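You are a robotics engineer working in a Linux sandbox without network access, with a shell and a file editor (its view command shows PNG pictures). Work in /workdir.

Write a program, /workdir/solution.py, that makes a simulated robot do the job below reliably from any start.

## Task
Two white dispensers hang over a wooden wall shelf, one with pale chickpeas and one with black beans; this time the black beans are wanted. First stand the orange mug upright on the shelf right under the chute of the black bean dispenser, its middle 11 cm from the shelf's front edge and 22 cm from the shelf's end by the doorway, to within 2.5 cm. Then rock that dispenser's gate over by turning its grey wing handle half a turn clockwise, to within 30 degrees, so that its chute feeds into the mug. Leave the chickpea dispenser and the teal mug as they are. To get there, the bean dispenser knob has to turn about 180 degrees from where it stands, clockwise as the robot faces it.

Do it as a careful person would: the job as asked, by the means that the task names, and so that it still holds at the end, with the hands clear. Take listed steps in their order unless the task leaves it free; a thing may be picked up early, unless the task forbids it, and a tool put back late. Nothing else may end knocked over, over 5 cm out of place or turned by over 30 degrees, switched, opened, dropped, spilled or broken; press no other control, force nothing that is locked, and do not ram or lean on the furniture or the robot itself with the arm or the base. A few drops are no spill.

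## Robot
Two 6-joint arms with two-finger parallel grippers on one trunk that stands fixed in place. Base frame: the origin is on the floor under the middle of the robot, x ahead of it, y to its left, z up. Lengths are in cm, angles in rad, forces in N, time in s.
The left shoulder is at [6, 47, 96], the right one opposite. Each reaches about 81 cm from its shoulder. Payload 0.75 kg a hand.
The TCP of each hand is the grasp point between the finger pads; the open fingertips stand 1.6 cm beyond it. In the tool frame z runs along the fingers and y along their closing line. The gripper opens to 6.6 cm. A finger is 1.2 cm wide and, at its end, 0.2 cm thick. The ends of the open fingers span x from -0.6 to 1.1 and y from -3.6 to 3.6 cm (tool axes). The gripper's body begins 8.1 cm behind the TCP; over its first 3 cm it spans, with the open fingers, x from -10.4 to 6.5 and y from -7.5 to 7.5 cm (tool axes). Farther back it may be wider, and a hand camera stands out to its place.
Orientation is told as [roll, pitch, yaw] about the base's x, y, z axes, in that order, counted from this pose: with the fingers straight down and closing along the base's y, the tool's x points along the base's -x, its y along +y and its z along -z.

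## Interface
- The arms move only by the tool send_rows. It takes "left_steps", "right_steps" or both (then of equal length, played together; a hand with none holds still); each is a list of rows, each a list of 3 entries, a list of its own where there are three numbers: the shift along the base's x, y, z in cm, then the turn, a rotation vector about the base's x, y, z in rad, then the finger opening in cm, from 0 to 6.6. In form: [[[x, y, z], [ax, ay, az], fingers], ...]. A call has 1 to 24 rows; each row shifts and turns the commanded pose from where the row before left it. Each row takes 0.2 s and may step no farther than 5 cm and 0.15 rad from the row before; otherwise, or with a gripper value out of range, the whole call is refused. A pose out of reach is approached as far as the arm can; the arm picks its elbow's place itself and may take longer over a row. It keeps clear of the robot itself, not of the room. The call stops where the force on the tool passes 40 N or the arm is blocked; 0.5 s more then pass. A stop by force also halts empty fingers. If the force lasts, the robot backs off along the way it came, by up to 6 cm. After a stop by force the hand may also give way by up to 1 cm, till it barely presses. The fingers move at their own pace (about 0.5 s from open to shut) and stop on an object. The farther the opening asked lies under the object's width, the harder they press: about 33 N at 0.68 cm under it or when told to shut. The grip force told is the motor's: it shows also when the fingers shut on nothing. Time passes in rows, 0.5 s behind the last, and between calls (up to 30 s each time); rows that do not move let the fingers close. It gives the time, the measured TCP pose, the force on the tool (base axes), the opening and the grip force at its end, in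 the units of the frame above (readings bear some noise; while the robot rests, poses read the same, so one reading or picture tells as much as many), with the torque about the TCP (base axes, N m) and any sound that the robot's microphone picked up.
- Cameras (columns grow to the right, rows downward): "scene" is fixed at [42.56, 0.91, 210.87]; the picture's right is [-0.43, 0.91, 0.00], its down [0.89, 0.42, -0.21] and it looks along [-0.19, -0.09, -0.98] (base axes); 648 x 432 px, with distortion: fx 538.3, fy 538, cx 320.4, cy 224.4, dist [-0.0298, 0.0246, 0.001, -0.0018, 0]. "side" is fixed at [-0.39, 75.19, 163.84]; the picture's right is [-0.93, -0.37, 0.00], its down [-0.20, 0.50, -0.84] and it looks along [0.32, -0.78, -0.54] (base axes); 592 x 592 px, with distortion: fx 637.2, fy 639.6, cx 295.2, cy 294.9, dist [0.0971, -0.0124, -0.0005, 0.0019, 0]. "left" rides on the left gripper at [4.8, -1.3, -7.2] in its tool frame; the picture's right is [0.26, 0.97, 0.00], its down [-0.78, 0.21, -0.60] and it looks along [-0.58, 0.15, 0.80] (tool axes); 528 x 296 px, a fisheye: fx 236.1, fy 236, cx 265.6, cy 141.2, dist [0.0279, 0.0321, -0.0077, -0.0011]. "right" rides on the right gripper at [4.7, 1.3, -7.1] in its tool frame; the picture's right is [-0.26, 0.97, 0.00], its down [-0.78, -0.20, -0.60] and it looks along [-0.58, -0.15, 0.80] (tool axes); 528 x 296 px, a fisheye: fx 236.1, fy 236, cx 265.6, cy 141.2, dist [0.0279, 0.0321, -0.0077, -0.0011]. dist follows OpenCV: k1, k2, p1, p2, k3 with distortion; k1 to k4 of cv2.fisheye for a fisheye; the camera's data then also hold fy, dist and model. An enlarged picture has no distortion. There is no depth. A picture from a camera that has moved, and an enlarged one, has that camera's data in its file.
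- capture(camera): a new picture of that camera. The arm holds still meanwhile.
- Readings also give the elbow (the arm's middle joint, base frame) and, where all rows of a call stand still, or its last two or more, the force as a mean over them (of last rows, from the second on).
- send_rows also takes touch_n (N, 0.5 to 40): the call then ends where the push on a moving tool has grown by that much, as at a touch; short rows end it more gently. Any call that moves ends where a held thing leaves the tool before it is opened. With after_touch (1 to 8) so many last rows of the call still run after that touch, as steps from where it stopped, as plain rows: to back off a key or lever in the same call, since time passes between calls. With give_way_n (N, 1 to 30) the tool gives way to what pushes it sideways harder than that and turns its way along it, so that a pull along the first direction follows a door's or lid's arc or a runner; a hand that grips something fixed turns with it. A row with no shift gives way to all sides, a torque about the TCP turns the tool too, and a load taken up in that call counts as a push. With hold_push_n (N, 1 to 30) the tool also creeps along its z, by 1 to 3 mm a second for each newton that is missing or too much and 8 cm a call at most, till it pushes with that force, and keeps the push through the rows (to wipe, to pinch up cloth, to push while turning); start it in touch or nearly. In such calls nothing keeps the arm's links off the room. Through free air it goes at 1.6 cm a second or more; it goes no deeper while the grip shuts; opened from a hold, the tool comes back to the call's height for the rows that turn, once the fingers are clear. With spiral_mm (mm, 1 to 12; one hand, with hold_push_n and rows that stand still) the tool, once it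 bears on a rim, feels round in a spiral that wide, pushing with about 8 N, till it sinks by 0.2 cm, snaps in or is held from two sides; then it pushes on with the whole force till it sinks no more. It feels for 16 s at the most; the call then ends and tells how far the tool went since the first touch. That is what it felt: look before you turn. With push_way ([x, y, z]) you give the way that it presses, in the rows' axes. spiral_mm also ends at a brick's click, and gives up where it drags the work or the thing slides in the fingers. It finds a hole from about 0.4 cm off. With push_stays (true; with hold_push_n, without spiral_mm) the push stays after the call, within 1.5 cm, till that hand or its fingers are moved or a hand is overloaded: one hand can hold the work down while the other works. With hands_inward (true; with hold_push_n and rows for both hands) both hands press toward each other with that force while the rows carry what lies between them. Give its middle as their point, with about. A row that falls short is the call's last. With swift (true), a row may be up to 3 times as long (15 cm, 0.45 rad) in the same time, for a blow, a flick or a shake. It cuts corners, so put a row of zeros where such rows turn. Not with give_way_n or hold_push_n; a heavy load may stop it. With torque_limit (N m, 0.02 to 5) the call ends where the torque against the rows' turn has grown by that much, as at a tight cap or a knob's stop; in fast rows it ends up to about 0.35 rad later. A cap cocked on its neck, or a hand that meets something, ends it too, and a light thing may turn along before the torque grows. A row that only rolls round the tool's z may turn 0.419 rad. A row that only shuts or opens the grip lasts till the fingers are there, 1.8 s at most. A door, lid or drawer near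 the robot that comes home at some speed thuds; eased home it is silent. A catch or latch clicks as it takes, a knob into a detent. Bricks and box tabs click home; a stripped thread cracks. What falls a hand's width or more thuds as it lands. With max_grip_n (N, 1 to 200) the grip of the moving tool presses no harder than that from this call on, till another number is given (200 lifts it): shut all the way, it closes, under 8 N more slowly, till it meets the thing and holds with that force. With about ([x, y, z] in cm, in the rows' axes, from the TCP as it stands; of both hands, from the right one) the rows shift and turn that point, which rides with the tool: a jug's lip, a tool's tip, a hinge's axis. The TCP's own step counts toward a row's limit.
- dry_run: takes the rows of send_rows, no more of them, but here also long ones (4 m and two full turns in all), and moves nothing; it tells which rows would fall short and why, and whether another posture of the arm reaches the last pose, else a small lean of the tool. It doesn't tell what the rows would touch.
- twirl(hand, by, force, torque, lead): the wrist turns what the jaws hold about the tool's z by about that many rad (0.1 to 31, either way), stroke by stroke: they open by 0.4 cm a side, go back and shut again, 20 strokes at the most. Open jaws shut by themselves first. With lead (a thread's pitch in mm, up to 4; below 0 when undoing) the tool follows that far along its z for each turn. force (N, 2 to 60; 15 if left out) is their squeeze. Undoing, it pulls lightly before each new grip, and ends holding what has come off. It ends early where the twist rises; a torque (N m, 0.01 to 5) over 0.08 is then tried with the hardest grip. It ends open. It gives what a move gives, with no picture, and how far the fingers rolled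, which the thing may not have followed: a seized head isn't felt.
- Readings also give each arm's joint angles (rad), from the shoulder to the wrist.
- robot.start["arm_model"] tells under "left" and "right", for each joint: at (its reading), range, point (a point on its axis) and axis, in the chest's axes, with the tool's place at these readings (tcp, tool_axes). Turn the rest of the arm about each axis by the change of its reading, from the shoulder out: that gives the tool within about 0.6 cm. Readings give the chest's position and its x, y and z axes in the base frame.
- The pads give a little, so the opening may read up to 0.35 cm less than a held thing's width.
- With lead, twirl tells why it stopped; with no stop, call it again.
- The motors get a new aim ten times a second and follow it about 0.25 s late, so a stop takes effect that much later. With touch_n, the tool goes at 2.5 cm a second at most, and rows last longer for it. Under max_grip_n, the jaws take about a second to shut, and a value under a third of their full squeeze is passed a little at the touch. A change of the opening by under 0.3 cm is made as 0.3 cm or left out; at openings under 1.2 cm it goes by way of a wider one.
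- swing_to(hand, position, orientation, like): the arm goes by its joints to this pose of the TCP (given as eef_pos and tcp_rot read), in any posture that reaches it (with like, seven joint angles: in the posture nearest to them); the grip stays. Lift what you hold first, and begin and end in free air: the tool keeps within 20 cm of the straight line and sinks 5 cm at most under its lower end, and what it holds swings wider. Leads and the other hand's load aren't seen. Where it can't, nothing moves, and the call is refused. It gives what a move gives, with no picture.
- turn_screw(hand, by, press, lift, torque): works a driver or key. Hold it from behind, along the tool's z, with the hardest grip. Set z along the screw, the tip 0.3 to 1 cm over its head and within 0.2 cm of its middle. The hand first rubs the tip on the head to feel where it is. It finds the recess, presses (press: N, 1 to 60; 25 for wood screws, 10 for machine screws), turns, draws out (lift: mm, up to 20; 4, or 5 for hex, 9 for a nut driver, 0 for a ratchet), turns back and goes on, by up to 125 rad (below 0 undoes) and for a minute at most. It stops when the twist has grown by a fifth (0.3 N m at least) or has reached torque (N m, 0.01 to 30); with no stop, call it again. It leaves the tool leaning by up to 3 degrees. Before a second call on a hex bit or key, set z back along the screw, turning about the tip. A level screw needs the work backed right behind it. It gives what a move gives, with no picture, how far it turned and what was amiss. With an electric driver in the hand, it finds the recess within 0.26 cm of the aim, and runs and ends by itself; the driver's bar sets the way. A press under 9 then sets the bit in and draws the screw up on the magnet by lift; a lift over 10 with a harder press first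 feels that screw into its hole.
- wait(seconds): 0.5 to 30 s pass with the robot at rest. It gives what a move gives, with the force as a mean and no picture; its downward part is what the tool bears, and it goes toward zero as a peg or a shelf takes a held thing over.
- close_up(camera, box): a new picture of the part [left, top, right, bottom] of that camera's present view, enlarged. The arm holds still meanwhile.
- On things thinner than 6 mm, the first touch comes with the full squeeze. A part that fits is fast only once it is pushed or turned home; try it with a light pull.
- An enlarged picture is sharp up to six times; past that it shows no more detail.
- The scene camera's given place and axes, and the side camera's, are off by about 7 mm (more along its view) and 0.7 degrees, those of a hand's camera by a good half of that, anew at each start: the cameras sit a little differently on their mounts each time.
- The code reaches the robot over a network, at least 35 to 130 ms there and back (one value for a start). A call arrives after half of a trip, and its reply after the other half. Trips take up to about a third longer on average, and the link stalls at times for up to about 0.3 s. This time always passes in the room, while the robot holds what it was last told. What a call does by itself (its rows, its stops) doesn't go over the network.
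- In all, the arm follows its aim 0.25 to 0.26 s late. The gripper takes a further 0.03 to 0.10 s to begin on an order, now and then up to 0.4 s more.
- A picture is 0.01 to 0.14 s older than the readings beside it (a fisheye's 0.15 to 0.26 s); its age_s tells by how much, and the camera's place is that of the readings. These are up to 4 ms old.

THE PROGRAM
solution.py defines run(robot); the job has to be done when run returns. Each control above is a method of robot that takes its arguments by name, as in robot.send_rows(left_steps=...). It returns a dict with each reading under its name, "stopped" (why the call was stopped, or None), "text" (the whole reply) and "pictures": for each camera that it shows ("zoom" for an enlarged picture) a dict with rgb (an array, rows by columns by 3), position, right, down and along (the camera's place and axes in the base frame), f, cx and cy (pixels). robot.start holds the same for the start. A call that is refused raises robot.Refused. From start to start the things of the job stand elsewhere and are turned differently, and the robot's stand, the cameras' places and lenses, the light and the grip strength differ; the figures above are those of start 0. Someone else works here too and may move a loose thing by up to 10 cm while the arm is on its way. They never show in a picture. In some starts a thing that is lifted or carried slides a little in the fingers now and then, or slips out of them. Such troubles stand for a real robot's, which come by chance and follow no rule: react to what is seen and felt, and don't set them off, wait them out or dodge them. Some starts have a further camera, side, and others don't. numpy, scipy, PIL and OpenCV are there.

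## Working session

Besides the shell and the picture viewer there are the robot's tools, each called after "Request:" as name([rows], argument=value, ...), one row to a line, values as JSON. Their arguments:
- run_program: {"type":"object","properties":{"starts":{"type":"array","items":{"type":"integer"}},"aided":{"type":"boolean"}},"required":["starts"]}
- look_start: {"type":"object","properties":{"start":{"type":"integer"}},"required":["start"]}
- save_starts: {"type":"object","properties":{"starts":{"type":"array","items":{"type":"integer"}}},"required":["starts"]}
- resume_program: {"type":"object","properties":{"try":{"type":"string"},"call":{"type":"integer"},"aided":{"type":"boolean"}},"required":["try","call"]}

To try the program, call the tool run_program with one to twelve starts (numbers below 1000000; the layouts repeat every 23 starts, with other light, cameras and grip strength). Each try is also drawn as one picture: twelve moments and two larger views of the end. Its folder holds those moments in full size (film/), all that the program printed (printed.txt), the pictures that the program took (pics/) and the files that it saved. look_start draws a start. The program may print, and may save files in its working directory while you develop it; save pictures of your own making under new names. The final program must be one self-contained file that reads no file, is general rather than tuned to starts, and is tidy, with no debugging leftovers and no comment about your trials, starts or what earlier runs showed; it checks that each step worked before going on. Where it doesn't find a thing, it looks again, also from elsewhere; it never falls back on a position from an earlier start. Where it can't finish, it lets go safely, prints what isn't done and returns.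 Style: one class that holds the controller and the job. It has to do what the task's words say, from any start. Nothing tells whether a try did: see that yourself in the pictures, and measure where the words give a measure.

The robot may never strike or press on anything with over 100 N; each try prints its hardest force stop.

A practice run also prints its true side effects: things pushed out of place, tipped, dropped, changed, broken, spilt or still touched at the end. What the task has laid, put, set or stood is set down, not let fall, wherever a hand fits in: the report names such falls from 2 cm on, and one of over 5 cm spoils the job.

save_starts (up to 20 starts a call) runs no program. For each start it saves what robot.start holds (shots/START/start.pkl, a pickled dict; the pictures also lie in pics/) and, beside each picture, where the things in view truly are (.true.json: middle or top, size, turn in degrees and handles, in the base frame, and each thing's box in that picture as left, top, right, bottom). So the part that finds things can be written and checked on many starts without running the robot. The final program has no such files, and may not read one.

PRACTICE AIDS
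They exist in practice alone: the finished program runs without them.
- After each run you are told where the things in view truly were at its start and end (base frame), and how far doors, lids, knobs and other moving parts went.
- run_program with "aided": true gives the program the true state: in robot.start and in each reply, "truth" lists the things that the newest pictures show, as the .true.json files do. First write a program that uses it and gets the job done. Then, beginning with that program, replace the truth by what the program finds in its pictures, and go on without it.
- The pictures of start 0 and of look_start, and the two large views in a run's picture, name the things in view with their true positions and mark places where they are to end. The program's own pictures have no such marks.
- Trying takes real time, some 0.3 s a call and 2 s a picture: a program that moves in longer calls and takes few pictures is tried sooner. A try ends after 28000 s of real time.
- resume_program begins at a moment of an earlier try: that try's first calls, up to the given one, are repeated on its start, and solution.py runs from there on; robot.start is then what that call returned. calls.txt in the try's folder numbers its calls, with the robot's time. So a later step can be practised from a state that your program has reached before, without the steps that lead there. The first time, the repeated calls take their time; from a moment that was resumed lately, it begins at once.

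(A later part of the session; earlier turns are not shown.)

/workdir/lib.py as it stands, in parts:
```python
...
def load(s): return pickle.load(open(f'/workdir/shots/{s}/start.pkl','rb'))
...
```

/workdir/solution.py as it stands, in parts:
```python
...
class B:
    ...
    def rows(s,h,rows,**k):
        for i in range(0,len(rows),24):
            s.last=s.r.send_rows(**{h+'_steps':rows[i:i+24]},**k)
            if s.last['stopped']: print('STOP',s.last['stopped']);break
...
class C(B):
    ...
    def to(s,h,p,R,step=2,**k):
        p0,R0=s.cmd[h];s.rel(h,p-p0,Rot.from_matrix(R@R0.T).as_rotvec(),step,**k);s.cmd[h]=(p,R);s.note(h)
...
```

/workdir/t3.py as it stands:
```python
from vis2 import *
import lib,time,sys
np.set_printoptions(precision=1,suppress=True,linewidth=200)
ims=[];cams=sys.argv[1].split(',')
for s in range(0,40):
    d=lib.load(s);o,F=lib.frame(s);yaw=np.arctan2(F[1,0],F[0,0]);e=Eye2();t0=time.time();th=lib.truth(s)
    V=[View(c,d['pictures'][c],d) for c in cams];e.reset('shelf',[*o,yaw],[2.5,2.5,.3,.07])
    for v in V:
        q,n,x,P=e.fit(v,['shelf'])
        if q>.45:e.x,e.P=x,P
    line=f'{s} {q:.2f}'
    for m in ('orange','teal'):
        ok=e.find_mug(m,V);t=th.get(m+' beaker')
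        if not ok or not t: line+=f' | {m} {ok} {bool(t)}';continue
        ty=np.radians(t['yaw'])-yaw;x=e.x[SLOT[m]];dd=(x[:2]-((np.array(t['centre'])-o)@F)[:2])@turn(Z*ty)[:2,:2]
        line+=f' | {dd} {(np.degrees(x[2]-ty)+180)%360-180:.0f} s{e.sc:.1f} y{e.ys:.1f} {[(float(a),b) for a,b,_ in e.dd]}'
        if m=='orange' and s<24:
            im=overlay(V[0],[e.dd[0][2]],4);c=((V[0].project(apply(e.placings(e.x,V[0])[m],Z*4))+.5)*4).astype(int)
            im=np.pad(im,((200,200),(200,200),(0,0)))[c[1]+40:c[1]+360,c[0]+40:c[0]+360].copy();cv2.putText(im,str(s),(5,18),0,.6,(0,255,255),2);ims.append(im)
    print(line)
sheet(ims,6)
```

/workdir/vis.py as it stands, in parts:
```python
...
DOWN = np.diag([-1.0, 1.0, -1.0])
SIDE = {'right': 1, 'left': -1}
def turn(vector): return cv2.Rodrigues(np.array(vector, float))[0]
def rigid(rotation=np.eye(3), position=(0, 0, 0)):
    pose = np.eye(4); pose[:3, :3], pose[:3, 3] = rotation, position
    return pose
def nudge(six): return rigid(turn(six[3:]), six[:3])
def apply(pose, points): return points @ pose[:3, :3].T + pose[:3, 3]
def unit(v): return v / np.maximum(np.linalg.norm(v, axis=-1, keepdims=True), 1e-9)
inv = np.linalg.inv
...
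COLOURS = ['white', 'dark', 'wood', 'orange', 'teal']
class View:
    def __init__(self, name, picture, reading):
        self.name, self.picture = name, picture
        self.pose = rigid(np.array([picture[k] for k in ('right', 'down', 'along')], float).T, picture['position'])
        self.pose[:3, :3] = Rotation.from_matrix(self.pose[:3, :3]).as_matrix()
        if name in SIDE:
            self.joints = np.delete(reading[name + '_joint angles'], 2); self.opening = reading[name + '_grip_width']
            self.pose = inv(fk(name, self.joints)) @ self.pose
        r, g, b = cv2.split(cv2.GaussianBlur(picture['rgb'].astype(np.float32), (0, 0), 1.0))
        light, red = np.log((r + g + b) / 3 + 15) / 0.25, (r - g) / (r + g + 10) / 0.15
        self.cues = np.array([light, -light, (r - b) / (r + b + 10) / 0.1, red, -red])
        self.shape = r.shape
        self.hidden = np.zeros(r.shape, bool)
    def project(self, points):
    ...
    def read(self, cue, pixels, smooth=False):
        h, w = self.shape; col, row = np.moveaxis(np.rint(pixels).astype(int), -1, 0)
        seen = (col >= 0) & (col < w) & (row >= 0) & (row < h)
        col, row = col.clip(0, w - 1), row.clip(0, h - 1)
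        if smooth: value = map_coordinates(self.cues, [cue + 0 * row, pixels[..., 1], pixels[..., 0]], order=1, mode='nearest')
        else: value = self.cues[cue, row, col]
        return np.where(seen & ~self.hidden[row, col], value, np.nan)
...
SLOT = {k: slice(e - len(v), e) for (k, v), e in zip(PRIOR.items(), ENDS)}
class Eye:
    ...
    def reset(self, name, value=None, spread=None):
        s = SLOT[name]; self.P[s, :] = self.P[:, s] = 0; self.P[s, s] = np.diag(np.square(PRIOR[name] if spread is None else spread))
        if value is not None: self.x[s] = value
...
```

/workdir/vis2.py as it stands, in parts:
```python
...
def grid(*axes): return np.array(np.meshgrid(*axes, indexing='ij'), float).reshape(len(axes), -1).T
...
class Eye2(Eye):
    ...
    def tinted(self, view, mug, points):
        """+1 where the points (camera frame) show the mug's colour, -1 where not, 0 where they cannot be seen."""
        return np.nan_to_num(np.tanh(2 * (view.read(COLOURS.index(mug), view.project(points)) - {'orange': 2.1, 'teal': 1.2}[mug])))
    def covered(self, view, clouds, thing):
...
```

View /workdir/v/a.png

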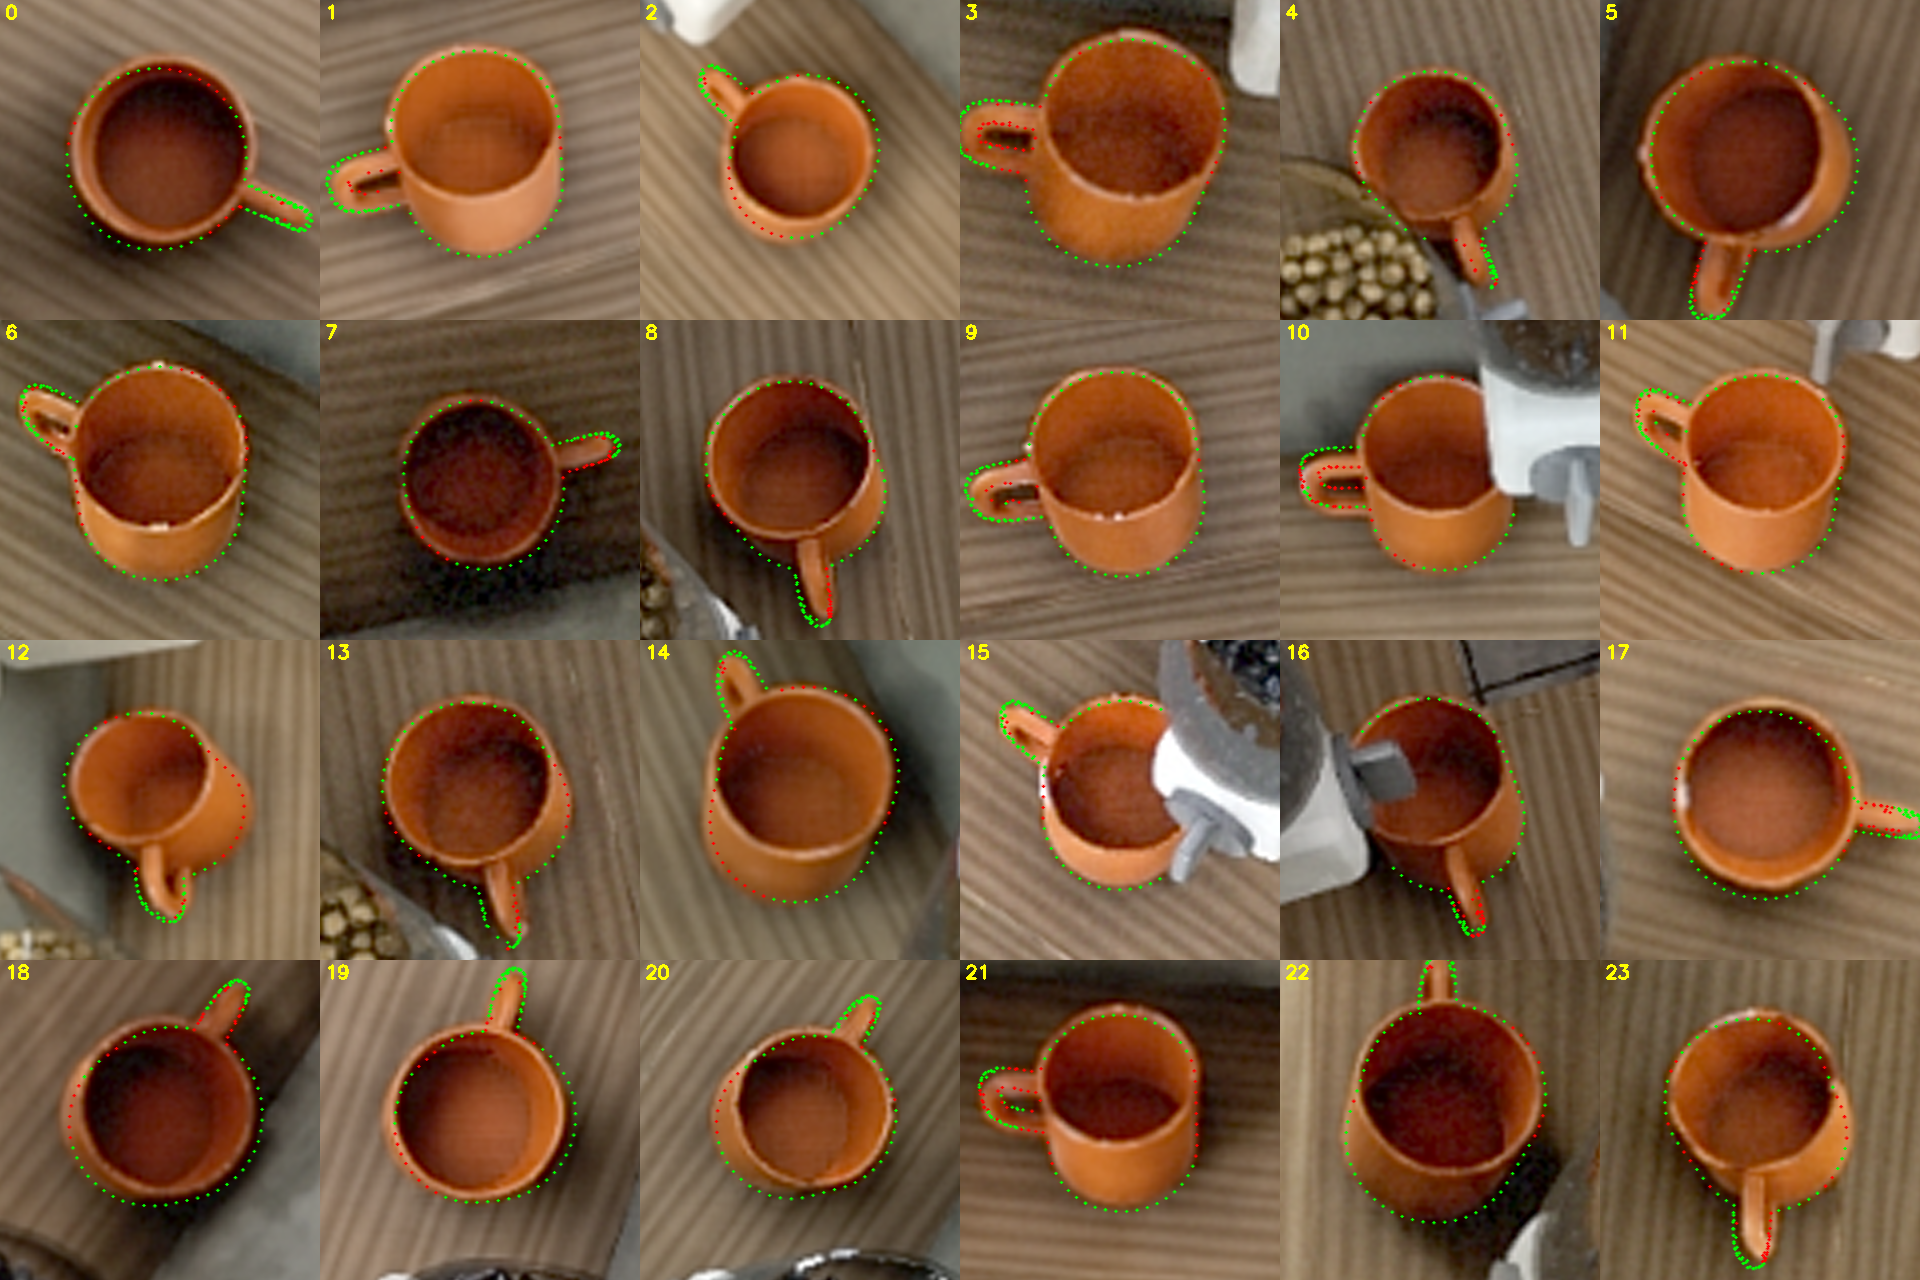

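```bash
cd /workdir; python - <<'EOF'
s=open('vis.py').read()
a=s.index('def fk(');b=s.index('BALL =')
s=s[:a]+'''def spin(axis, angle):
    cross = np.cross(np.eye(3), axis); angle = np.asarray(angle)[..., None, None]
    return np.eye(3) + np.sin(angle) * cross + (1 - np.cos(angle)) * cross @ cross
UPPER, FORE, HAND, CRANK = 30.594, 30.0, 20.0, 0.1964
FLANGE = spin(Y, -np.pi / 2) @ DOWN
LOW, HIGH = np.array([[-3.05, -1.81, 0.035, -3.05, -1.83, -3.05], [3.05, 1.22, 3.1, 3.05, 2.19, 3.05]])
def shoulder(hand): return np.array([6, -47 * SIDE[hand], 96])
def chain(hand, joints):
    s = SIDE[hand]; q = np.moveaxis(joints * [s, 1, 1, s, 1, s], -1, 0)
    waist = spin(Z, q[0]); forearm = waist @ spin(Y, q[1] + q[2] - np.pi / 2)
    elbow = shoulder(hand) + UPPER * (waist @ spin(Y, q[1] + CRANK))[..., 2]; wrist = elbow + FORE * forearm[..., 0]
    axes = forearm @ spin(X, q[3]) @ spin(Y, q[4]) @ spin(X, q[5]) @ FLANGE
    return elbow, wrist, rigid(axes, wrist + HAND * axes[..., 2])
def fk(hand, joints): return chain(hand, joints)[2]
def ik(hand, pose):
    s = SIDE[hand]; reach = pose[..., :3, 3] - HAND * pose[..., :3, 2] - shoulder(hand)
    x, y, z = np.moveaxis(reach, -1, 0); span = np.linalg.norm(reach, axis=-1); waist, rise = np.arctan2(y, x), np.arcsin(z / span)
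    upper = rise + np.arccos(np.clip((UPPER ** 2 + span ** 2 - FORE ** 2) / (2 * UPPER * span), -1, 1))
    fore = rise - np.arccos(np.clip((FORE ** 2 + span ** 2 - UPPER ** 2) / (2 * FORE * span), -1, 1))
    m = spin(Y, fore) @ spin(Z, -waist) @ pose[..., :3, :3] @ FLANGE.T
    return np.array([np.stack([s * waist, np.pi / 2 - upper - CRANK, upper - fore + CRANK, s * np.arctan2(k * m[..., 1, 0], -k * m[..., 2, 0]),
                               k * np.arccos(np.clip(m[..., 0, 0], -1, 1)), s * np.arctan2(k * m[..., 0, 1], k * m[..., 0, 2])], -1) for k in (1, -1)])
'''+s[b:]
s=s.replace('''    pose = np.eye(4); pose[:3, :3], pose[:3, 3] = rotation, position
''','''    pose = np.zeros(np.broadcast_shapes(np.shape(rotation)[:-2], np.shape(position)[:-1]) + (4, 4))
    pose[..., :3, :3], pose[..., :3, 3], pose[..., 3, 3] = rotation, position, 1
''').replace("def apply(pose, points): return points @ pose[:3, :3].T + pose[:3, 3]","def apply(pose, points): return (points @ np.swapaxes(pose[..., :3, :3], -1, -2) + (pose[:3, 3] if pose.ndim == 2 else pose[..., None, :3, 3]))")
s=s.replace('''        r, g, b = cv2.split(cv2.GaussianBlur(picture['rgb'].astype(np.float32), (0, 0), 1.0))
        light, red = np.log((r + g + b) / 3 + 15) / 0.25, (r - g) / (r + g + 10) / 0.15
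        self.cues = np.array([light, -light, (r - b) / (r + b + 10) / 0.1, red, -red])
''','''        r, g, b = cv2.split(cv2.GaussianBlur(picture['rgb'].astype(np.float32), (0, 0), 0.6))
        light, red = np.log((r + g + b) / 3 + 20) / 0.22, (r - g) / (r + g + 15)
        cues = light, -light, (r - b) / (r + b + 20) / 0.1, 1.5 * np.tanh((red - 0.26) / 0.15), 1.5 * np.tanh((-red - 0.12) / 0.2)
        self.cues = np.array([cv2.GaussianBlur(cue, (0, 0), 0.8) for cue in cues])
''')
open('vis.py','w').write(s)
s=open('vis2.py').read()
s=s.replace("np.tanh(2 * (view.read(COLOURS.index(mug), view.project(points)) - {'orange': 2.1, 'teal': 1.2}[mug]))","np.tanh(2 * view.read(COLOURS.index(mug), view.project(points)))")
open('vis2.py','w').write(s)
EOF
cat > mot.py <<'EOF'
from vis2 import *
def aim(position, azimuth, pitch, roll=np.pi):
    return rigid(spin(Z, azimuth) @ spin(Y, -pitch) @ DOWN @ spin(Z, roll), position)
def along(pose, distance): return pose @ rigid(position=distance * Z)
def hand_balls(hand, opening):
    y = opening / 2
    points = [grid([-0.35, 0.85], [-y - 0.2, y + 0.2], [1.6]), grid([-1.5, 1.8], [-y - 1.7, y + 1.7], [-2]), grid([-2.9, 0, 2.9], [-y - 3.2, 0, y + 3.2], [-5.6]),
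              grid([-1.8, 1.8], np.linspace(-7.8, 7.8, 7), [-8]), grid([-2.8, 2.8], np.linspace(-7.8, 7.8, 7), [-10.4])]
    points += [grid([x], [-2.1, 2.1], [z]) for x, z in ((-6.3, -11.5), (-10.3, -9.9), (-11.4, -12.5), (-7.2, -14.5))]
    points = np.vstack(points)
    return np.vstack([np.c_[points, np.zeros(len(points))], [[5.3, 1.4 * SIDE[hand], -8.7, 1.3], [0, 0, -13, 3.6], [0, 0, -16.5, 4], [0, 0, -20, 4]]])
def to_box(p, u, v, z):
    d = np.abs(p - np.mean([u, v, z], 1)) - np.ptp([u, v, z], 1) / 2
    return np.linalg.norm(np.maximum(d, 0), axis=-1) + np.minimum(d.max(-1), 0)
def to_drum(p, centre, radius, z0, z1):
    a = np.hypot(p[..., 0] - centre[0], p[..., 1] - centre[1]) - radius; b = np.abs(p[..., 2] - (z0 + z1) / 2) - (z1 - z0) / 2
    return np.hypot(np.maximum(a, 0), np.maximum(b, 0)) + np.minimum(np.maximum(a, b), 0)
class Trouble(Exception): pass
class Arm(Eye2):
    def __init__(self, robot):
        Eye2.__init__(self); self.robot = robot; self.last = robot.start; self.opening = dict.fromkeys(SIDE, 6.6); self.known = set()
        self.home = {h: self.joints(h) for h in SIDE}
    def shelf(self):
        s = self.x[SLOT['shelf']]; return rigid(turn(Z * s[3]), s[:3])
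    def joints(self, hand): return np.delete(self.last[hand + '_joint angles'], 2)
    def tool(self, hand, joints=None):
        joints = self.joints(hand) if joints is None else joints
        return inv(self.shelf()) @ fk(hand, joints + self.x[SLOT[hand + '_arm']]) @ nudge(self.x[SLOT[hand + '_sway']])
    def postures(self, hand, pose):
        return ik(hand, self.shelf() @ pose @ inv(nudge(self.x[SLOT[hand + '_sway']]))) - self.x[SLOT[hand + '_arm']]
    def slack(self, joints): return np.minimum(joints - LOW, HIGH - joints).min(-1)
    def distance(self, p, mugs=('teal',)):
        twin = p - np.where(p[..., 1:2] > 15, 30 * Y, 0)
        gaps = [to_box(p, (-11, 9), (-22, 50), (-2, 0)), to_box(p, (-28, 9), (-21, 45), (-90, -19)), to_box(p, (9, 25), (-40, 200), (-90, 200)), to_box(p, (6, 25), (-41, -31), (-90, 200)),
                to_box(twin, (-4.4, 8.4), (-3.4, 3.4), (17.6, 23.4)) - 0.6, to_box(twin, (-8, -5), (-0.6, 0.6), (17.8, 23.2)), to_box(twin, (-5.8, -5), (-2, 2), (18.5, 22.5)),
                to_box(twin, (7.3, 9), (-6, 6), (17.5, 46)), to_drum(twin, (0, 0), 1.9, 14, 18), to_drum(twin, (0, 0), 6.3, 26, 45)]
        for mug in self.known.intersection(mugs):
            u, v, yaw = self.x[SLOT[mug]]
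            gaps += [to_drum(p, (u, v), 4.4, 0, 8.5), to_drum(p, (u + 6.5 * np.cos(yaw), v + 6.5 * np.sin(yaw)), 1.9, 1.5, 7.5)]
        return np.min(gaps, 0)
    def hand_room(self, hand, pose, opening, mugs=('teal',)):
        balls = hand_balls(hand, opening)
        return (self.distance(apply(pose, balls[:, :3]), mugs) - balls[:, 3]).min(-1)
    def arm_room(self, hand, joints):
        elbow, wrist, _ = chain(hand, joints); pose = self.tool(hand, joints); balls = hand_balls(hand, self.opening[hand]); mugs = ('teal', 'orange')
        links = np.stack([elbow + t * (wrist - elbow) for t in np.linspace(0, 0.9, 6)], -2)
        points = apply(self.shelf() @ pose, balls[:, :3])
        own = np.minimum(to_box(points, (-25, 20), (-62, 62), (0, 84)), to_drum(points, shoulder(hand), 9, 0, 104)) - balls[:, 3]
        return np.min([self.hand_room(hand, pose, self.opening[hand], mugs), self.distance(apply(inv(self.shelf()), links), mugs).min(-1) - 4.5, own.min(-1)], 0)
    def order(self, call, **arguments):
        self.last = call(**arguments)
        return self.last['stopped']
    def swing(self, hand, goal):
        start = self.joints(hand); t = np.linspace(0, 1, 21)[:, None]
        ends = self.arm_room(hand, np.array([start, goal])); ramp = np.linspace(0, 8, 21)
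        need = np.minimum(6, np.r_[ends[0] - 0.5 + ramp, ends[1] - 0.5 + ramp[::-1]]); best = None
        for scatter in np.linspace(0, 0.9, 200):
            via = np.clip((start + goal) / 2 + scatter * (self.rng.normal(size=6) * [0.7, 0.5, 0.5, 1, 1, 1] + [0, -0.5, 0.3, 0, 0, 0]), LOW + 0.1, HIGH - 0.1)
            spare = (self.arm_room(hand, np.vstack([start + t * (via - start), via + t * (goal - via)])) - need).min()
            if best is None or spare > best[0]: best = spare, via
            if spare >= 0: break
        spare, via = best
        if spare < -2.5: raise Trouble('no free way for the arm')
        for a, b in ((start, via), (via, goal)) if scatter else ((start, goal),):
            for q in np.linspace(a, b, int(np.abs((b - a) * [2, 2, 2, 1, 1, .5]).max() / 1.3) + 2)[1:]:
                pose = fk(hand, q); angles = Rotation.from_matrix(pose[:3, :3] @ DOWN).as_euler('xyz')
                if self.order(self.robot.swing_to, hand=hand, position=pose[:3, 3].tolist(), orientation=angles.tolist(), like=np.insert(q, 2, 0).tolist()):
                    raise Trouble(self.last['stopped'])
    def move(self, hand, poses, pace=1.5, **options):
        joints = self.joints(hand); at = fk(hand, joints); rows = []
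        for pose in poses:
            joints = min(self.postures(hand, pose), key=lambda q: np.abs(q - joints).sum()); to = fk(hand, joints)
            shift, twist = (to - at)[:3, 3], Rotation.from_matrix(to[:3, :3] @ at[:3, :3].T).as_rotvec()
            n = int(max(np.linalg.norm(shift) / pace, np.linalg.norm(twist) / 0.1)) + 1
            rows += [[(shift / n).tolist(), (twist / n).tolist(), self.opening[hand]]] * n; at = to
        for i in range(0, len(rows), 24):
            if self.order(self.robot.send_rows, **{hand + '_steps': rows[i:i + 24]}, **options): raise Trouble(self.last['stopped'])
    def miss(self, hand, pose):
        gap = inv(pose) @ self.tool(hand)
        return np.linalg.norm(gap[:3, 3]) + 10 * Rotation.from_matrix(gap[:3, :3]).magnitude() / 2
    def settle(self, hand, pose, within=0.2, tries=4):
        for _ in range(tries):
            if self.miss(hand, pose) < within: break
            self.move(hand, [pose])
    def grip(self, hand, opening, **options):
        self.opening[hand] = opening
        self.order(self.robot.send_rows, **{hand + '_steps': [[[0, 0, 0], [0, 0, 0], opening]]}, **options)
        return self.last[hand + '_grip_width']
EOF
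cat > mk.sh <<'EOF'
#!/bin/sh
cat "$@" | grep -v '^from vis\|^from mot' > solution.py
EOF
chmod +x mk.sh
cat > e5.py <<'EOF'
import pickle
def run(robot):
    b=Arm(robot);log=[]
    th={t['name']:t for t in robot.start['truth']};k=th['bean dispenser knob'];yaw=np.arctan2(k['axis'][1],k['axis'][0]);F=turn(Z*yaw);o=np.array(k['pivot'])+F@[5,0,-20.5]
    b.reset('shelf',[*o,yaw])
    def mugs(tr):
        for t in tr:
            if t['name'].endswith('beaker'):
                m=t['name'].split()[0];a=np.radians(t['yaw'])-yaw;b.reset(m,[*(((np.array(t['centre'])-o)@F)[:2]-1.95*np.array([np.cos(a),np.sin(a)])),a]);b.known.add(m)
    mugs(robot.start['truth'])
    def keep(r,name,key):
        mugs(r['truth']);log.append((name,r['pictures'][key],{k:v for k,v in b.last.items() if k not in('pictures','truth')},b.x.copy()))
    for cam in ('scene','side'):
        if cam not in robot.start['pictures']: continue
        v=View(cam,robot.start['pictures'][cam],robot.start)
        for c,r in (((0,0,20),16),((0,30,20),16),((*b.x[SLOT['orange']][:2],4),14),((0,14,15),38)):
            P=apply(inv(v.pose)@b.shelf(),np.array(c,float));p=v.project(P);r=r*v.picture['f']/P[2];h,w=v.shape
            box=[int(max(0,p[0]-r)),int(max(0,p[1]-r)),int(min(w,p[0]+r)),int(min(h,p[1]+r))]
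            if box[2]-box[0]>30 and box[3]-box[1]>30: keep(robot.close_up(camera=cam,box=box),cam,'zoom')
    rng=np.random.default_rng(int(abs(o[0]*7+o[1])))
    try:
      for h in SIDE:
        n=0
        for _ in range(3000):
            az=rng.uniform(-.9,.9);tg=np.array([-3,rng.uniform(-3,25),rng.uniform(8,18)]);d=rng.uniform(10,28);roll=np.pi*(rng.random()<.7)
            pitch=np.radians(rng.uniform(65,100) if roll else rng.uniform(55,85))
            P=along(aim(tg+(7*Z if roll else -5*Z),az,pitch,roll),-d)
            qs=[q for q in b.postures(h,P) if b.slack(q)>.15 and q[2]>.6 and b.arm_room(h,q)>7]
            if not qs: continue
            try: b.swing(h,qs[rng.integers(len(qs))])
            except Trouble as e: print(e);continue
            print(h,np.round(b.joints(h),2),round(b.miss(h,P),1))
            if n%4==3: b.grip(h,3.0)
            keep(robot.capture(camera=h),h,h)
            if n%4==3: b.grip(h,6.6)
            n+=1
            if n==14: break
        if n: b.swing(h,b.home[h])
    finally: pickle.dump(log,open('log.pkl','wb'))
EOF
./mk.sh vis.py vis2.py mot.py e5.py; python - <<'EOF'
import sys;sys.path.insert(0,'/workdir')
from mot import *
import lib
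d=lib.load(0)
for h in SIDE:
    q=np.delete(d[h+'_joint angles'],2);print(fk(h,q)[:3,3],d[h+'_eef_pos']);q=np.array([.3,.2,1.5,.4,-.7,1.]);print(ik(h,fk(h,q)))
EOF
python t3.py scene | awk -F'|' '{print $1,$2}' | cut -c1-45 | paste - - | head -20
```

```text
[ 30.03595569 -47.03783903 115.86590253] [30.05, -47.04, 115.86]
[[ 0.3         0.2         1.5        -2.74159265  0.7        -2.14159265]
 [ 0.3         0.2         1.5         0.4        -0.7         1.        ]]
[ 30.05464472  46.98972975 115.76120711] [30.04, 46.97, 115.81]
[[ 0.3         0.2         1.5        -2.74159265  0.7        -2.14159265]
 [ 0.3         0.2         1.5         0.4        -0.7         1.        ]]
0 0.64   [-2.1 -0.8] 2 s2.4 y0.8 [(0.87, 125)	1 0.82   [-1.9 -0.3] -2 s2.3 y1.3 [(0.88, 97)
2 0.73   [-2. -1.] 5 s2.4 y1.2 [(0.8, 73)] 	3 0.78   [-1.9 -0.2] -3 s2.4 y1.6 [(0.67, 91)
4 0.78   [-2.1 -0.6] 2 s2.4 y1.3 [(0.83, 78)]	5 0.71   [-1.9 -0.9] 3 s2.4 y1.8 [(0.55, 61)]
6 0.73   [-1.9 -0.6] -1 s2.4 y1.1 [(0.86, 90)	7 0.68   [-1.7 -0.8] 3 s2.2 y1.2 [(0.55, 54)]
8 0.71   [-1.9 -0.4] -2 s2.4 y1.4 [(0.81, 82)	9 0.79   [-2.  -0.3] -0 s2.4 y1.3 [(0.81, 92)
10 0.81   [-2.  -0.4] -2 s2.4 y1.0 [(0.62, 66	11 0.80   [-2.  -0.3] -1 s2.4 y1.4 [(0.81, 84
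12 0.73   [-2.  -0.4] -3 s2.4 y1.1 [(0.73, 66	13 0.72   [-2.1 -0.5] -3 s2.4 y1.4 [(0.68, 65
14 0.67   [-1.9 -0.7] 2 s2.3 y0.9 [(0.82, 89)	15 0.71   [-1.9 -0.3] -2 s2.0 y0.7 [(0.9, 76)
16 0.70   [-2.  -0.3] -3 s2.2 y1.3 [(0.74, 70	17 0.68   [-1.9 -1.1] 3 s2.5 y0.1 [(0.75, 91)
18 0.61   [-1.8 -0.9] 4 s2.3 y1.3 [(0.7, 73)]	19 0.75   [-2. -1.] 4 s2.4 y1.0 [(0.84, 88)] 
20 0.69   [-1.9 -0.7] 2 s2.4 y0.8 [(0.93, 90)	21 0.72   [-2.4 -1.1] 6 s2.4 y1.9 [(0.41, 50)
22 0.60   [-1.8 -0.6] 1 s2.5 y0.8 [(0.92, 99)	23 0.72   [-1.7 -0.6] -1 s2.4 y-0.2 [(0.63, 6
24 0.72   [-1.8 -0.8] 3 s2.4 y1.2 [(0.67, 64)	25 0.72   [-1.7 -0.8] 3 s2.5 y0.5 [(0.84, 90)
26 0.64   [-1.9 -0.3] -0 s1.5 y1.0 [(0.91, 73	27 0.74   [-1.8 -0.9] 3 s2.4 y1.3 [(0.62, 62)
28 0.74   [-1.9 -0.6] -0 s2.4 y1.4 [(0.73, 93	29 0.78   [-1.9 -0.4] -1 s2.4 y1.3 [(0.79, 85
30 0.68   [-1.9 -0.7] 1 s2.3 y1.3 [(0.74, 75)	31 0.74   [-2.1 -0.9] 3 s2.4 y0.8 [(0.92, 96)
32 0.80   [-2.1 -0.3] 1 s2.4 y1.7 [(0.7, 78)]	33 0.76   [-2.2 -0.4] -2 s2.3 y1.2 [(0.71, 80
34 0.67   [-1.8 -0.7] 0 s1.6 y0.1 [(0.91, 97)	35 0.77   [-1.9 -0.4] -1 s2.4 y1.8 [(0.61, 71
36 0.72   [-2.1 -0.5] -2 s2.4 y1.7 [(0.66, 67	37 0.82   [-1.8 -0.3] -2 s2.4 y1.7 [(0.64, 78
38 0.78   [-2.2 -1.2] 6 s2.3 y1.3 [(0.69, 63)	39 0.66   [-2.1 -0.8] 5 s2.4 y1.2 [(0.68, 76)
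```

Request:
run_program(starts=[1,8,9,19], aided=true)

```text
start 1: the program ran to its end; ended at 150 s after 124 calls; force stops 0; side effects: none; picture: runs/012_start1/film.png
truly, at the start (base frame, cm): orange beaker middle [48.7, 6.5, 100.3], turned 90.0 degrees; dispenser shelf top [52.4, 4.0, 96.0], turned 90.0 degrees; bean dispenser knob middle [48.2, -10.0, 116.5], turned to 0.0 degrees (shut 0.0, open 360.0); chickpea dispenser knob middle [48.2, 20.0, 116.5], turned to 0.0 degrees (shut 0.0, open 360.0); teal beaker middle [54.6, 22.8, 100.3], turned -70.0 degrees; open bag of peanuts middle [36.0, 80.6, 85.7], turned 0.0 degrees; open bag of peanuts middle [23.0, 80.6, 85.7], turned 0.0 degrees
truly, at the end (base frame, cm): orange beaker middle [48.7, 6.5, 100.3], turned 90.0 degrees; dispenser shelf top [52.4, 4.0, 96.0], turned 90.0 degrees; bean dispenser knob middle [48.2, -10.0, 116.5], turned to 0.0 degrees (shut 0.0, open 360.0); chickpea dispenser knob middle [48.2, 20.0, 116.5], turned to 0.0 degrees (shut 0.0, open 360.0); teal beaker middle [54.6, 22.8, 100.3], turned -70.0 degrees; open bag of peanuts middle [36.0, 80.6, 85.7], turned 0.0 degrees; open bag of peanuts middle [23.0, 80.6, 85.7], turned 0.0 degrees
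truly, parts that move: bean dispenser knob turns from 0 (shut) to 360 (open) degrees: 0 at the start, 0 to 0 on the way, 0 at the end; chickpea dispenser knob turns from 0 (shut) to 360 (open) degrees: 0 at the start, 0 to 0 on the way, 0 at the end; top right odds drawer slides from 0 (shut) to 188 (open) mm: 0 at the start, 0 to 0 on the way, 0 at the end; top left odds drawer slides from 0 (shut) to 188 (open) mm: 0 at the start, 0 to 0 on the way, 0 at the end
right [ 1.18  0.11  1.35  2.36 -0.8   0.87] 1.0
right [ 1.19  0.43  1.13 -1.14  0.89 -1.87] 1.2
right [ 1.34  0.64  0.69 -1.45  1.7  -1.81] 1.0
right [ 1.42  0.15  1.57  1.67 -0.97  1.6 ] 2.4
right [ 1.37  0.64  0.88 -1.42  1.49 -1.65] 1.2
right [ 1.33  0.47  0.91  1.95 -1.18  1.2 ] 3.1
right [ 1.07 -0.28  1.99  1.69 -0.32  1.5 ] 1.5
right [ 1.3   0.39  1.43 -1.37  1.36  1.77] 1.1
right [ 1.31  0.4   0.98 -0.99  1.1  -2.05] 1.1
right [ 1.42  0.52  1.05  1.95 -1.51 -1.61] 0.4
right [ 1.27  0.29  1.44 -1.08  0.76  1.29] 2.8
right [ 1.28  0.29  1.3  -1.44  1.12 -1.62] 1.2
right [ 0.86 -0.47  2.29  1.39 -0.24  1.8 ] 1.3
right [ 1.32  0.4   1.31  1.71 -1.25  1.64] 1.1
left [ 1.25  0.66  0.74 -1.33  1.66 -1.74] 1.1
left [ 1.48 -0.13  1.55 -1.13  1.45 -1.82] 1.5
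left [ 1.36  0.24  1.26 -0.99  1.32  1.32] 0.8
left [ 1.51  0.24  1.2  -1.25  1.19 -1.85] 2.3
left [ 1.51  0.38  1.24 -1.42  1.7  -1.51] 0.5
left [ 1.6  -0.1   2.18  1.7  -1.38 -1.12] 1.2
left [ 1.1  -0.03  1.6  -1.12  0.68 -1.93] 1.0
left [ 1.1  -0.18  2.37  1.02 -0.97  2.35] 1.5
left [ 1.47 -0.2   1.85  1.71 -1.21  1.56] 2.0
left [ 1.18 -0.67  2.16  1.97 -0.72  1.21] 0.8
left [ 1.42 -0.52  2.31  1.5  -1.11  1.8 ] 0.2
left [ 1.24 -0.04  1.82 -1.25  0.64  1.44] 1.0
left [ 1.26  0.62  0.68  1.9  -1.61  1.27] 0.9
left [ 1.49  0.65  0.8  -1.4   1.4  -1.73] 0.9

start 8: the program ran to its end; ended at 140 s after 122 calls; force stops 0; side effects: none; picture: runs/012_start8/film.png
truly, at the start (base frame, cm): orange beaker middle [42.0, 3.2, 100.3], turned 90.0 degrees; dispenser shelf top [47.4, -1.0, 96.0], turned 90.0 degrees; bean dispenser knob middle [43.2, -15.0, 116.5], turned to 0.0 degrees (shut 0.0, open 360.0); chickpea dispenser knob middle [43.2, 15.0, 116.5], turned to 0.0 degrees (shut 0.0, open 360.0); teal beaker middle [49.6, 21.4, 100.3], turned -70.0 degrees; open bag of peanuts middle [31.0, 75.6, 85.7], turned 0.0 degrees; open bag of peanuts middle [18.0, 75.6, 85.7], turned 0.0 degrees
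truly, at the end (base frame, cm): orange beaker middle [42.0, 3.2, 100.3], turned 90.0 degrees; dispenser shelf top [47.4, -1.0, 96.0], turned 90.0 degrees; bean dispenser knob middle [43.2, -15.0, 116.5], turned to 0.0 degrees (shut 0.0, open 360.0); chickpea dispenser knob middle [43.2, 15.0, 116.5], turned to 0.0 degrees (shut 0.0, open 360.0); teal beaker middle [49.6, 21.4, 100.3], turned -70.0 degrees; open bag of peanuts middle [31.0, 75.6, 85.7], turned 0.0 degrees
truly, parts that move: bean dispenser knob turns from 0 (shut) to 360 (open) degrees: 0 at the start, 0 to 0 on the way, 0 at the end; chickpea dispenser knob turns from 0 (shut) to 360 (open) degrees: 0 at the start, 0 to 0 on the way, 0 at the end; top left odds drawer slides from 0 (shut) to 188 (open) mm: 0 at the start, 0 to 0 on the way, 0 at the end; top right odds drawer slides from 0 (shut) to 188 (open) mm: 0 at the start, 0 to 0 on the way, 0 at the end
right [ 1.35 -0.05  1.47  2.13 -1.15  1.16] 0.6
right [ 1.66  0.17  2.1  -1.67  1.66 -0.88] 0.4
right [ 1.67  0.1   1.62 -1.45  1.43 -1.49] 2.2
right [ 1.57  0.32  1.67 -1.68  1.36 -1.14] 0.3
right [ 1.1  -0.33  2.39 -2.05  0.57  2.21] 1.2
right [ 1.66  0.16  1.24 -1.34  1.94 -1.66] 0.5
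right [ 1.4  -0.15  2.54 -2.12  0.96  2.49] 1.0
right [ 1.24 -0.26  1.89 -1.01  1.08  1.31] 1.9
right [-0.17 -0.85  2.35 -1.95 -1.09  1.82] 0.2
right [ 0.9  -0.58  1.95  2.82 -0.5   0.32] 0.9
right [ 1.61 -0.22  2.03 -1.49  1.34 -1.35] 0.4
right [ 1.45  0.15  1.52 -1.39  1.67 -1.47] 0.6
right [ 0.48 -0.93  2.3  -2.72 -0.56 -0.44] 0.4
right [ 0.5  -0.73  2.36 -1.82 -0.34 -1.36] 0.1
left [ 1.59  0.4   1.58  1.6  -1.2  -1.19] 0.9
left [ 1.46  0.56  0.75 -1.13  1.88  1.41] 1.0
left [ 1.35  0.39  1.19 -1.38  0.99 -1.69] 3.1
left [ 1.32 -0.25  2.15  1.26 -0.82  2.  ] 1.5
left [ 1.53 -0.31  1.72 -1.17  1.18 -1.91] 1.9
left [ 1.62  0.61  0.88 -1.43  1.65 -1.66] 1.0
left [ 1.5   0.04  1.73 -1.5   1.07 -1.45] 2.0
left [ 1.41 -0.01  1.54 -1.2   0.84 -1.89] 2.9
left [ 1.59  0.02  1.78 -1.56  1.4  -1.35] 0.3
left [ 1.43  0.34  1.02 -1.31  1.62 -1.79] 0.8
left [ 1.14 -0.57  2.44 -2.13  0.45 -0.95] 0.9
left [ 1.52  0.52  0.94 -1.42  1.57 -1.7 ] 0.9
left [ 1.71  0.16  1.32 -1.35  1.74 -1.66] 1.9
left [ 1.49  0.14  1.9   1.59 -1.02 -1.2 ] 1.9

start 9: the program crashed; ended at 131 s after 107 calls; force stops 0; side effects: none; picture: runs/012_start9/film.png
truly, at the start (base frame, cm): orange beaker middle [42.3, 12.3, 100.3], turned 90.0 degrees; dispenser shelf top [47.4, 9.0, 96.0], turned 90.0 degrees; bean dispenser knob middle [43.2, -5.0, 116.5], turned to 0.0 degrees (shut 0.0, open 360.0); chickpea dispenser knob middle [43.2, 25.0, 116.5], turned to 0.0 degrees (shut 0.0, open 360.0); teal beaker middle [49.6, 37.1, 100.3], turned -70.0 degrees
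truly, at the end (base frame, cm): orange beaker middle [42.3, 12.3, 100.3], turned 90.0 degrees; dispenser shelf top [47.4, 9.0, 96.0], turned 90.0 degrees; bean dispenser knob middle [43.2, -5.0, 116.5], turned to 0.0 degrees (shut 0.0, open 360.0); chickpea dispenser knob middle [43.2, 25.0, 116.5], turned to 0.0 degrees (shut 0.0, open 360.0); teal beaker middle [49.6, 37.1, 100.3], turned -70.0 degrees
truly, parts that move: bean dispenser knob turns from 0 (shut) to 360 (open) degrees: 0 at the start, 0 to 0 on the way, 0 at the end; chickpea dispenser knob turns from 0 (shut) to 360 (open) degrees: 0 at the start, 0 to 0 on the way, 0 at the end; top right odds drawer slides from 0 (shut) to 188 (open) mm: 0 at the start, 0 to 0 on the way, 0 at the end
right [ 1.35 -0.06  1.86 -1.36  0.74  1.58] 0.4
right [ 1.35  0.26  1.06  2.34 -0.99  0.86] 0.9
right [ 1.57 -0.08  1.9  -1.58  1.11 -1.36] 1.8
right [ 1.11 -0.12  2.41  0.52 -0.62 -0.39] 1.5
right [ 1.44  0.23  1.46  2.1  -1.37 -1.58] 0.9
right [ 1.26  0.15  1.48 -1.39  0.49 -1.72] 2.8
right [ 1.37  0.14  1.4  -1.33  1.12 -1.73] 1.9
right [ 1.45  0.19  1.81 -1.93  1.07 -1.03] 0.3
right [ 0.76 -0.34  1.85 -2.81 -0.38 -0.34] 2.3
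right [ 1.6  -0.05  2.18  1.48 -1.16 -1.02] 0.3
right [ 1.45  0.19  1.72 -1.45  1.23  1.83] 1.0
right [ 1.58 -0.15  1.81  1.69 -1.2   1.59] 1.5
right [ 1.55 -0.16  2.    1.65 -1.12  1.75] 1.4
right [ 1.58 -0.11  2.09 -1.64  1.3  -1.15] 0.4
left [ 1.64 -0.16  2.03 -1.65  1.31 -1.25] 0.4
left [ 1.58  0.81  0.78  1.77 -1.62 -1.57] 0.9
left [ 1.37 -0.16  1.63  1.88 -1.36  1.37] 1.5
left [ 1.22 -0.24  2.01 -1.46  0.86 -1.5 ] 1.6
left [ 1.64  0.28  1.06  1.83 -1.48  1.29] 0.8
left [ 1.61  0.2   1.43 -1.2   1.78  1.67] 2.1
left [ 1.16 -0.08  1.76 -0.92  0.85  1.17] 1.9
left [ 1.1  -0.14  2.06  1.14 -0.48  2.1 ] 0.3
left [ 1.69 -0.27  1.76 -1.16  1.62 -1.68] 1.6
left [ 1.5  -0.16  1.59  1.92 -1.52  1.38] 0.6
Traceback (most recent call last):
  File "solution.py", line 411, in run
    try: b.swing(h,qs[rng.integers(len(qs))])
         ~~~~~~~^^^^^^^^^^^^^^^^^^^^^^^^^^^^^
  File "solution.py", line 360, in swing
    if self.order(self.robot.swing_to, hand=hand, position=pose[:3, 3].tolist(), orientation=angles.tolist(), like=np.insert(q, 2, 0).tolist()):
       ~~~~~~~~~~^^^^^^^^^^^^^^^^^^^^^^^^^^^^^^^^^^^^^^^^^^^^^^^^^^^^^^^^^^^^^^^^^^^^^^^^^^^^^^^^^^^^^^^^^^^^^^^^^^^^^^^^^^^^^^^^^^^^^^^^^^^^^^
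  File "solution.py", line 344, in order
    self.last = call(**arguments)
                ~~~~^^^^^^^^^^^^^
Refused: it found no way there; nothing moved

start 19: the program ran to its end; ended at 160 s after 124 calls; force stops 0; side effects: none; picture: runs/012_start19/film.png
truly, at the start (base frame, cm): orange beaker middle [52.5, 5.1, 100.3], turned 90.0 degrees; dispenser shelf top [52.4, 4.0, 96.0], turned 90.0 degrees; bean dispenser knob middle [48.2, -10.0, 116.5], turned to 0.0 degrees (shut 0.0, open 360.0); chickpea dispenser knob middle [48.2, 20.0, 116.5], turned to 0.0 degrees (shut 0.0, open 360.0); teal beaker middle [54.6, 25.5, 100.3], turned -70.0 degrees; open bag of peanuts middle [36.0, 80.6, 85.7], turned 0.0 degrees; open bag of peanuts middle [23.0, 80.6, 85.7], turned 0.0 degrees
truly, at the end (base frame, cm): orange beaker middle [52.5, 5.1, 100.3], turned 90.0 degrees; dispenser shelf top [52.4, 4.0, 96.0], turned 90.0 degrees; bean dispenser knob middle [48.2, -10.0, 116.5], turned to 0.0 degrees (shut 0.0, open 360.0); chickpea dispenser knob middle [48.2, 20.0, 116.5], turned to 0.0 degrees (shut 0.0, open 360.0); teal beaker middle [54.6, 25.5, 100.3], turned -70.0 degrees
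truly, parts that move: bean dispenser knob turns from 0 (shut) to 360 (open) degrees: 0 at the start, 0 to 0 on the way, 0 at the end; chickpea dispenser knob turns from 0 (shut) to 360 (open) degrees: 0 at the start, 0 to 0 on the way, 0 at the end; top left odds drawer slides from 0 (shut) to 188 (open) mm: 0 at the start, 0 to 0 on the way, 0 at the end; top right odds drawer slides from 0 (shut) to 188 (open) mm: 0 at the start, 0 to 0 on the way, 0 at the end
right [ 1.18  0.11  1.34  2.36 -0.81  0.87] 0.9
right [ 1.19  0.43  1.13 -1.15  0.89 -1.86] 1.2
right [ 1.34  0.64  0.7  -1.44  1.7  -1.81] 1.1
right [ 1.42  0.15  1.57  1.68 -0.97  1.6 ] 2.4
right [ 1.38  0.64  0.88 -1.42  1.49 -1.65] 1.2
right [ 1.33  0.47  0.92  1.95 -1.18  1.2 ] 3.1
right [ 1.06 -0.28  2.    1.68 -0.32  1.51] 1.6
right [ 1.3   0.39  1.43 -1.38  1.36  1.77] 1.0
right [ 1.31  0.4   0.98 -1.    1.1  -2.04] 1.2
right [ 1.42  0.52  1.06  1.95 -1.5  -1.61] 0.6
right [ 1.27  0.28  1.44 -1.08  0.76  1.29] 2.8
right [ 1.28  0.29  1.31 -1.44  1.12 -1.62] 1.3
right [ 0.86 -0.47  2.29  1.35 -0.24  1.84] 1.2
right [ 1.32  0.4   1.31  1.7  -1.25  1.64] 0.9
left [ 1.25  0.66  0.74 -1.33  1.66 -1.75] 1.0
left [ 1.48 -0.13  1.55 -1.14  1.44 -1.82] 1.7
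left [ 1.36  0.24  1.27 -1.    1.32  1.31] 0.8
left [ 1.51  0.23  1.19 -1.25  1.19 -1.85] 1.6
left [ 1.51  0.37  1.25 -1.42  1.7  -1.51] 0.4
left [ 1.6  -0.1   2.18  1.7  -1.38 -1.12] 1.3
left [ 1.1  -0.03  1.6  -1.13  0.69 -1.93] 0.9
left [ 1.1  -0.18  2.38  1.03 -0.96  2.34] 1.5
left [ 1.46 -0.2   1.85  1.71 -1.2   1.55] 2.0
left [ 1.18 -0.67  2.16  1.97 -0.72  1.2 ] 0.9
left [ 1.43 -0.52  2.31  1.5  -1.12  1.82] 0.2
left [ 1.24 -0.04  1.82 -1.26  0.64  1.45] 0.9
left [ 1.26  0.62  0.67  1.9  -1.61  1.27] 0.7
left [ 1.49  0.65  0.8  -1.4   1.4  -1.73] 0.9
```

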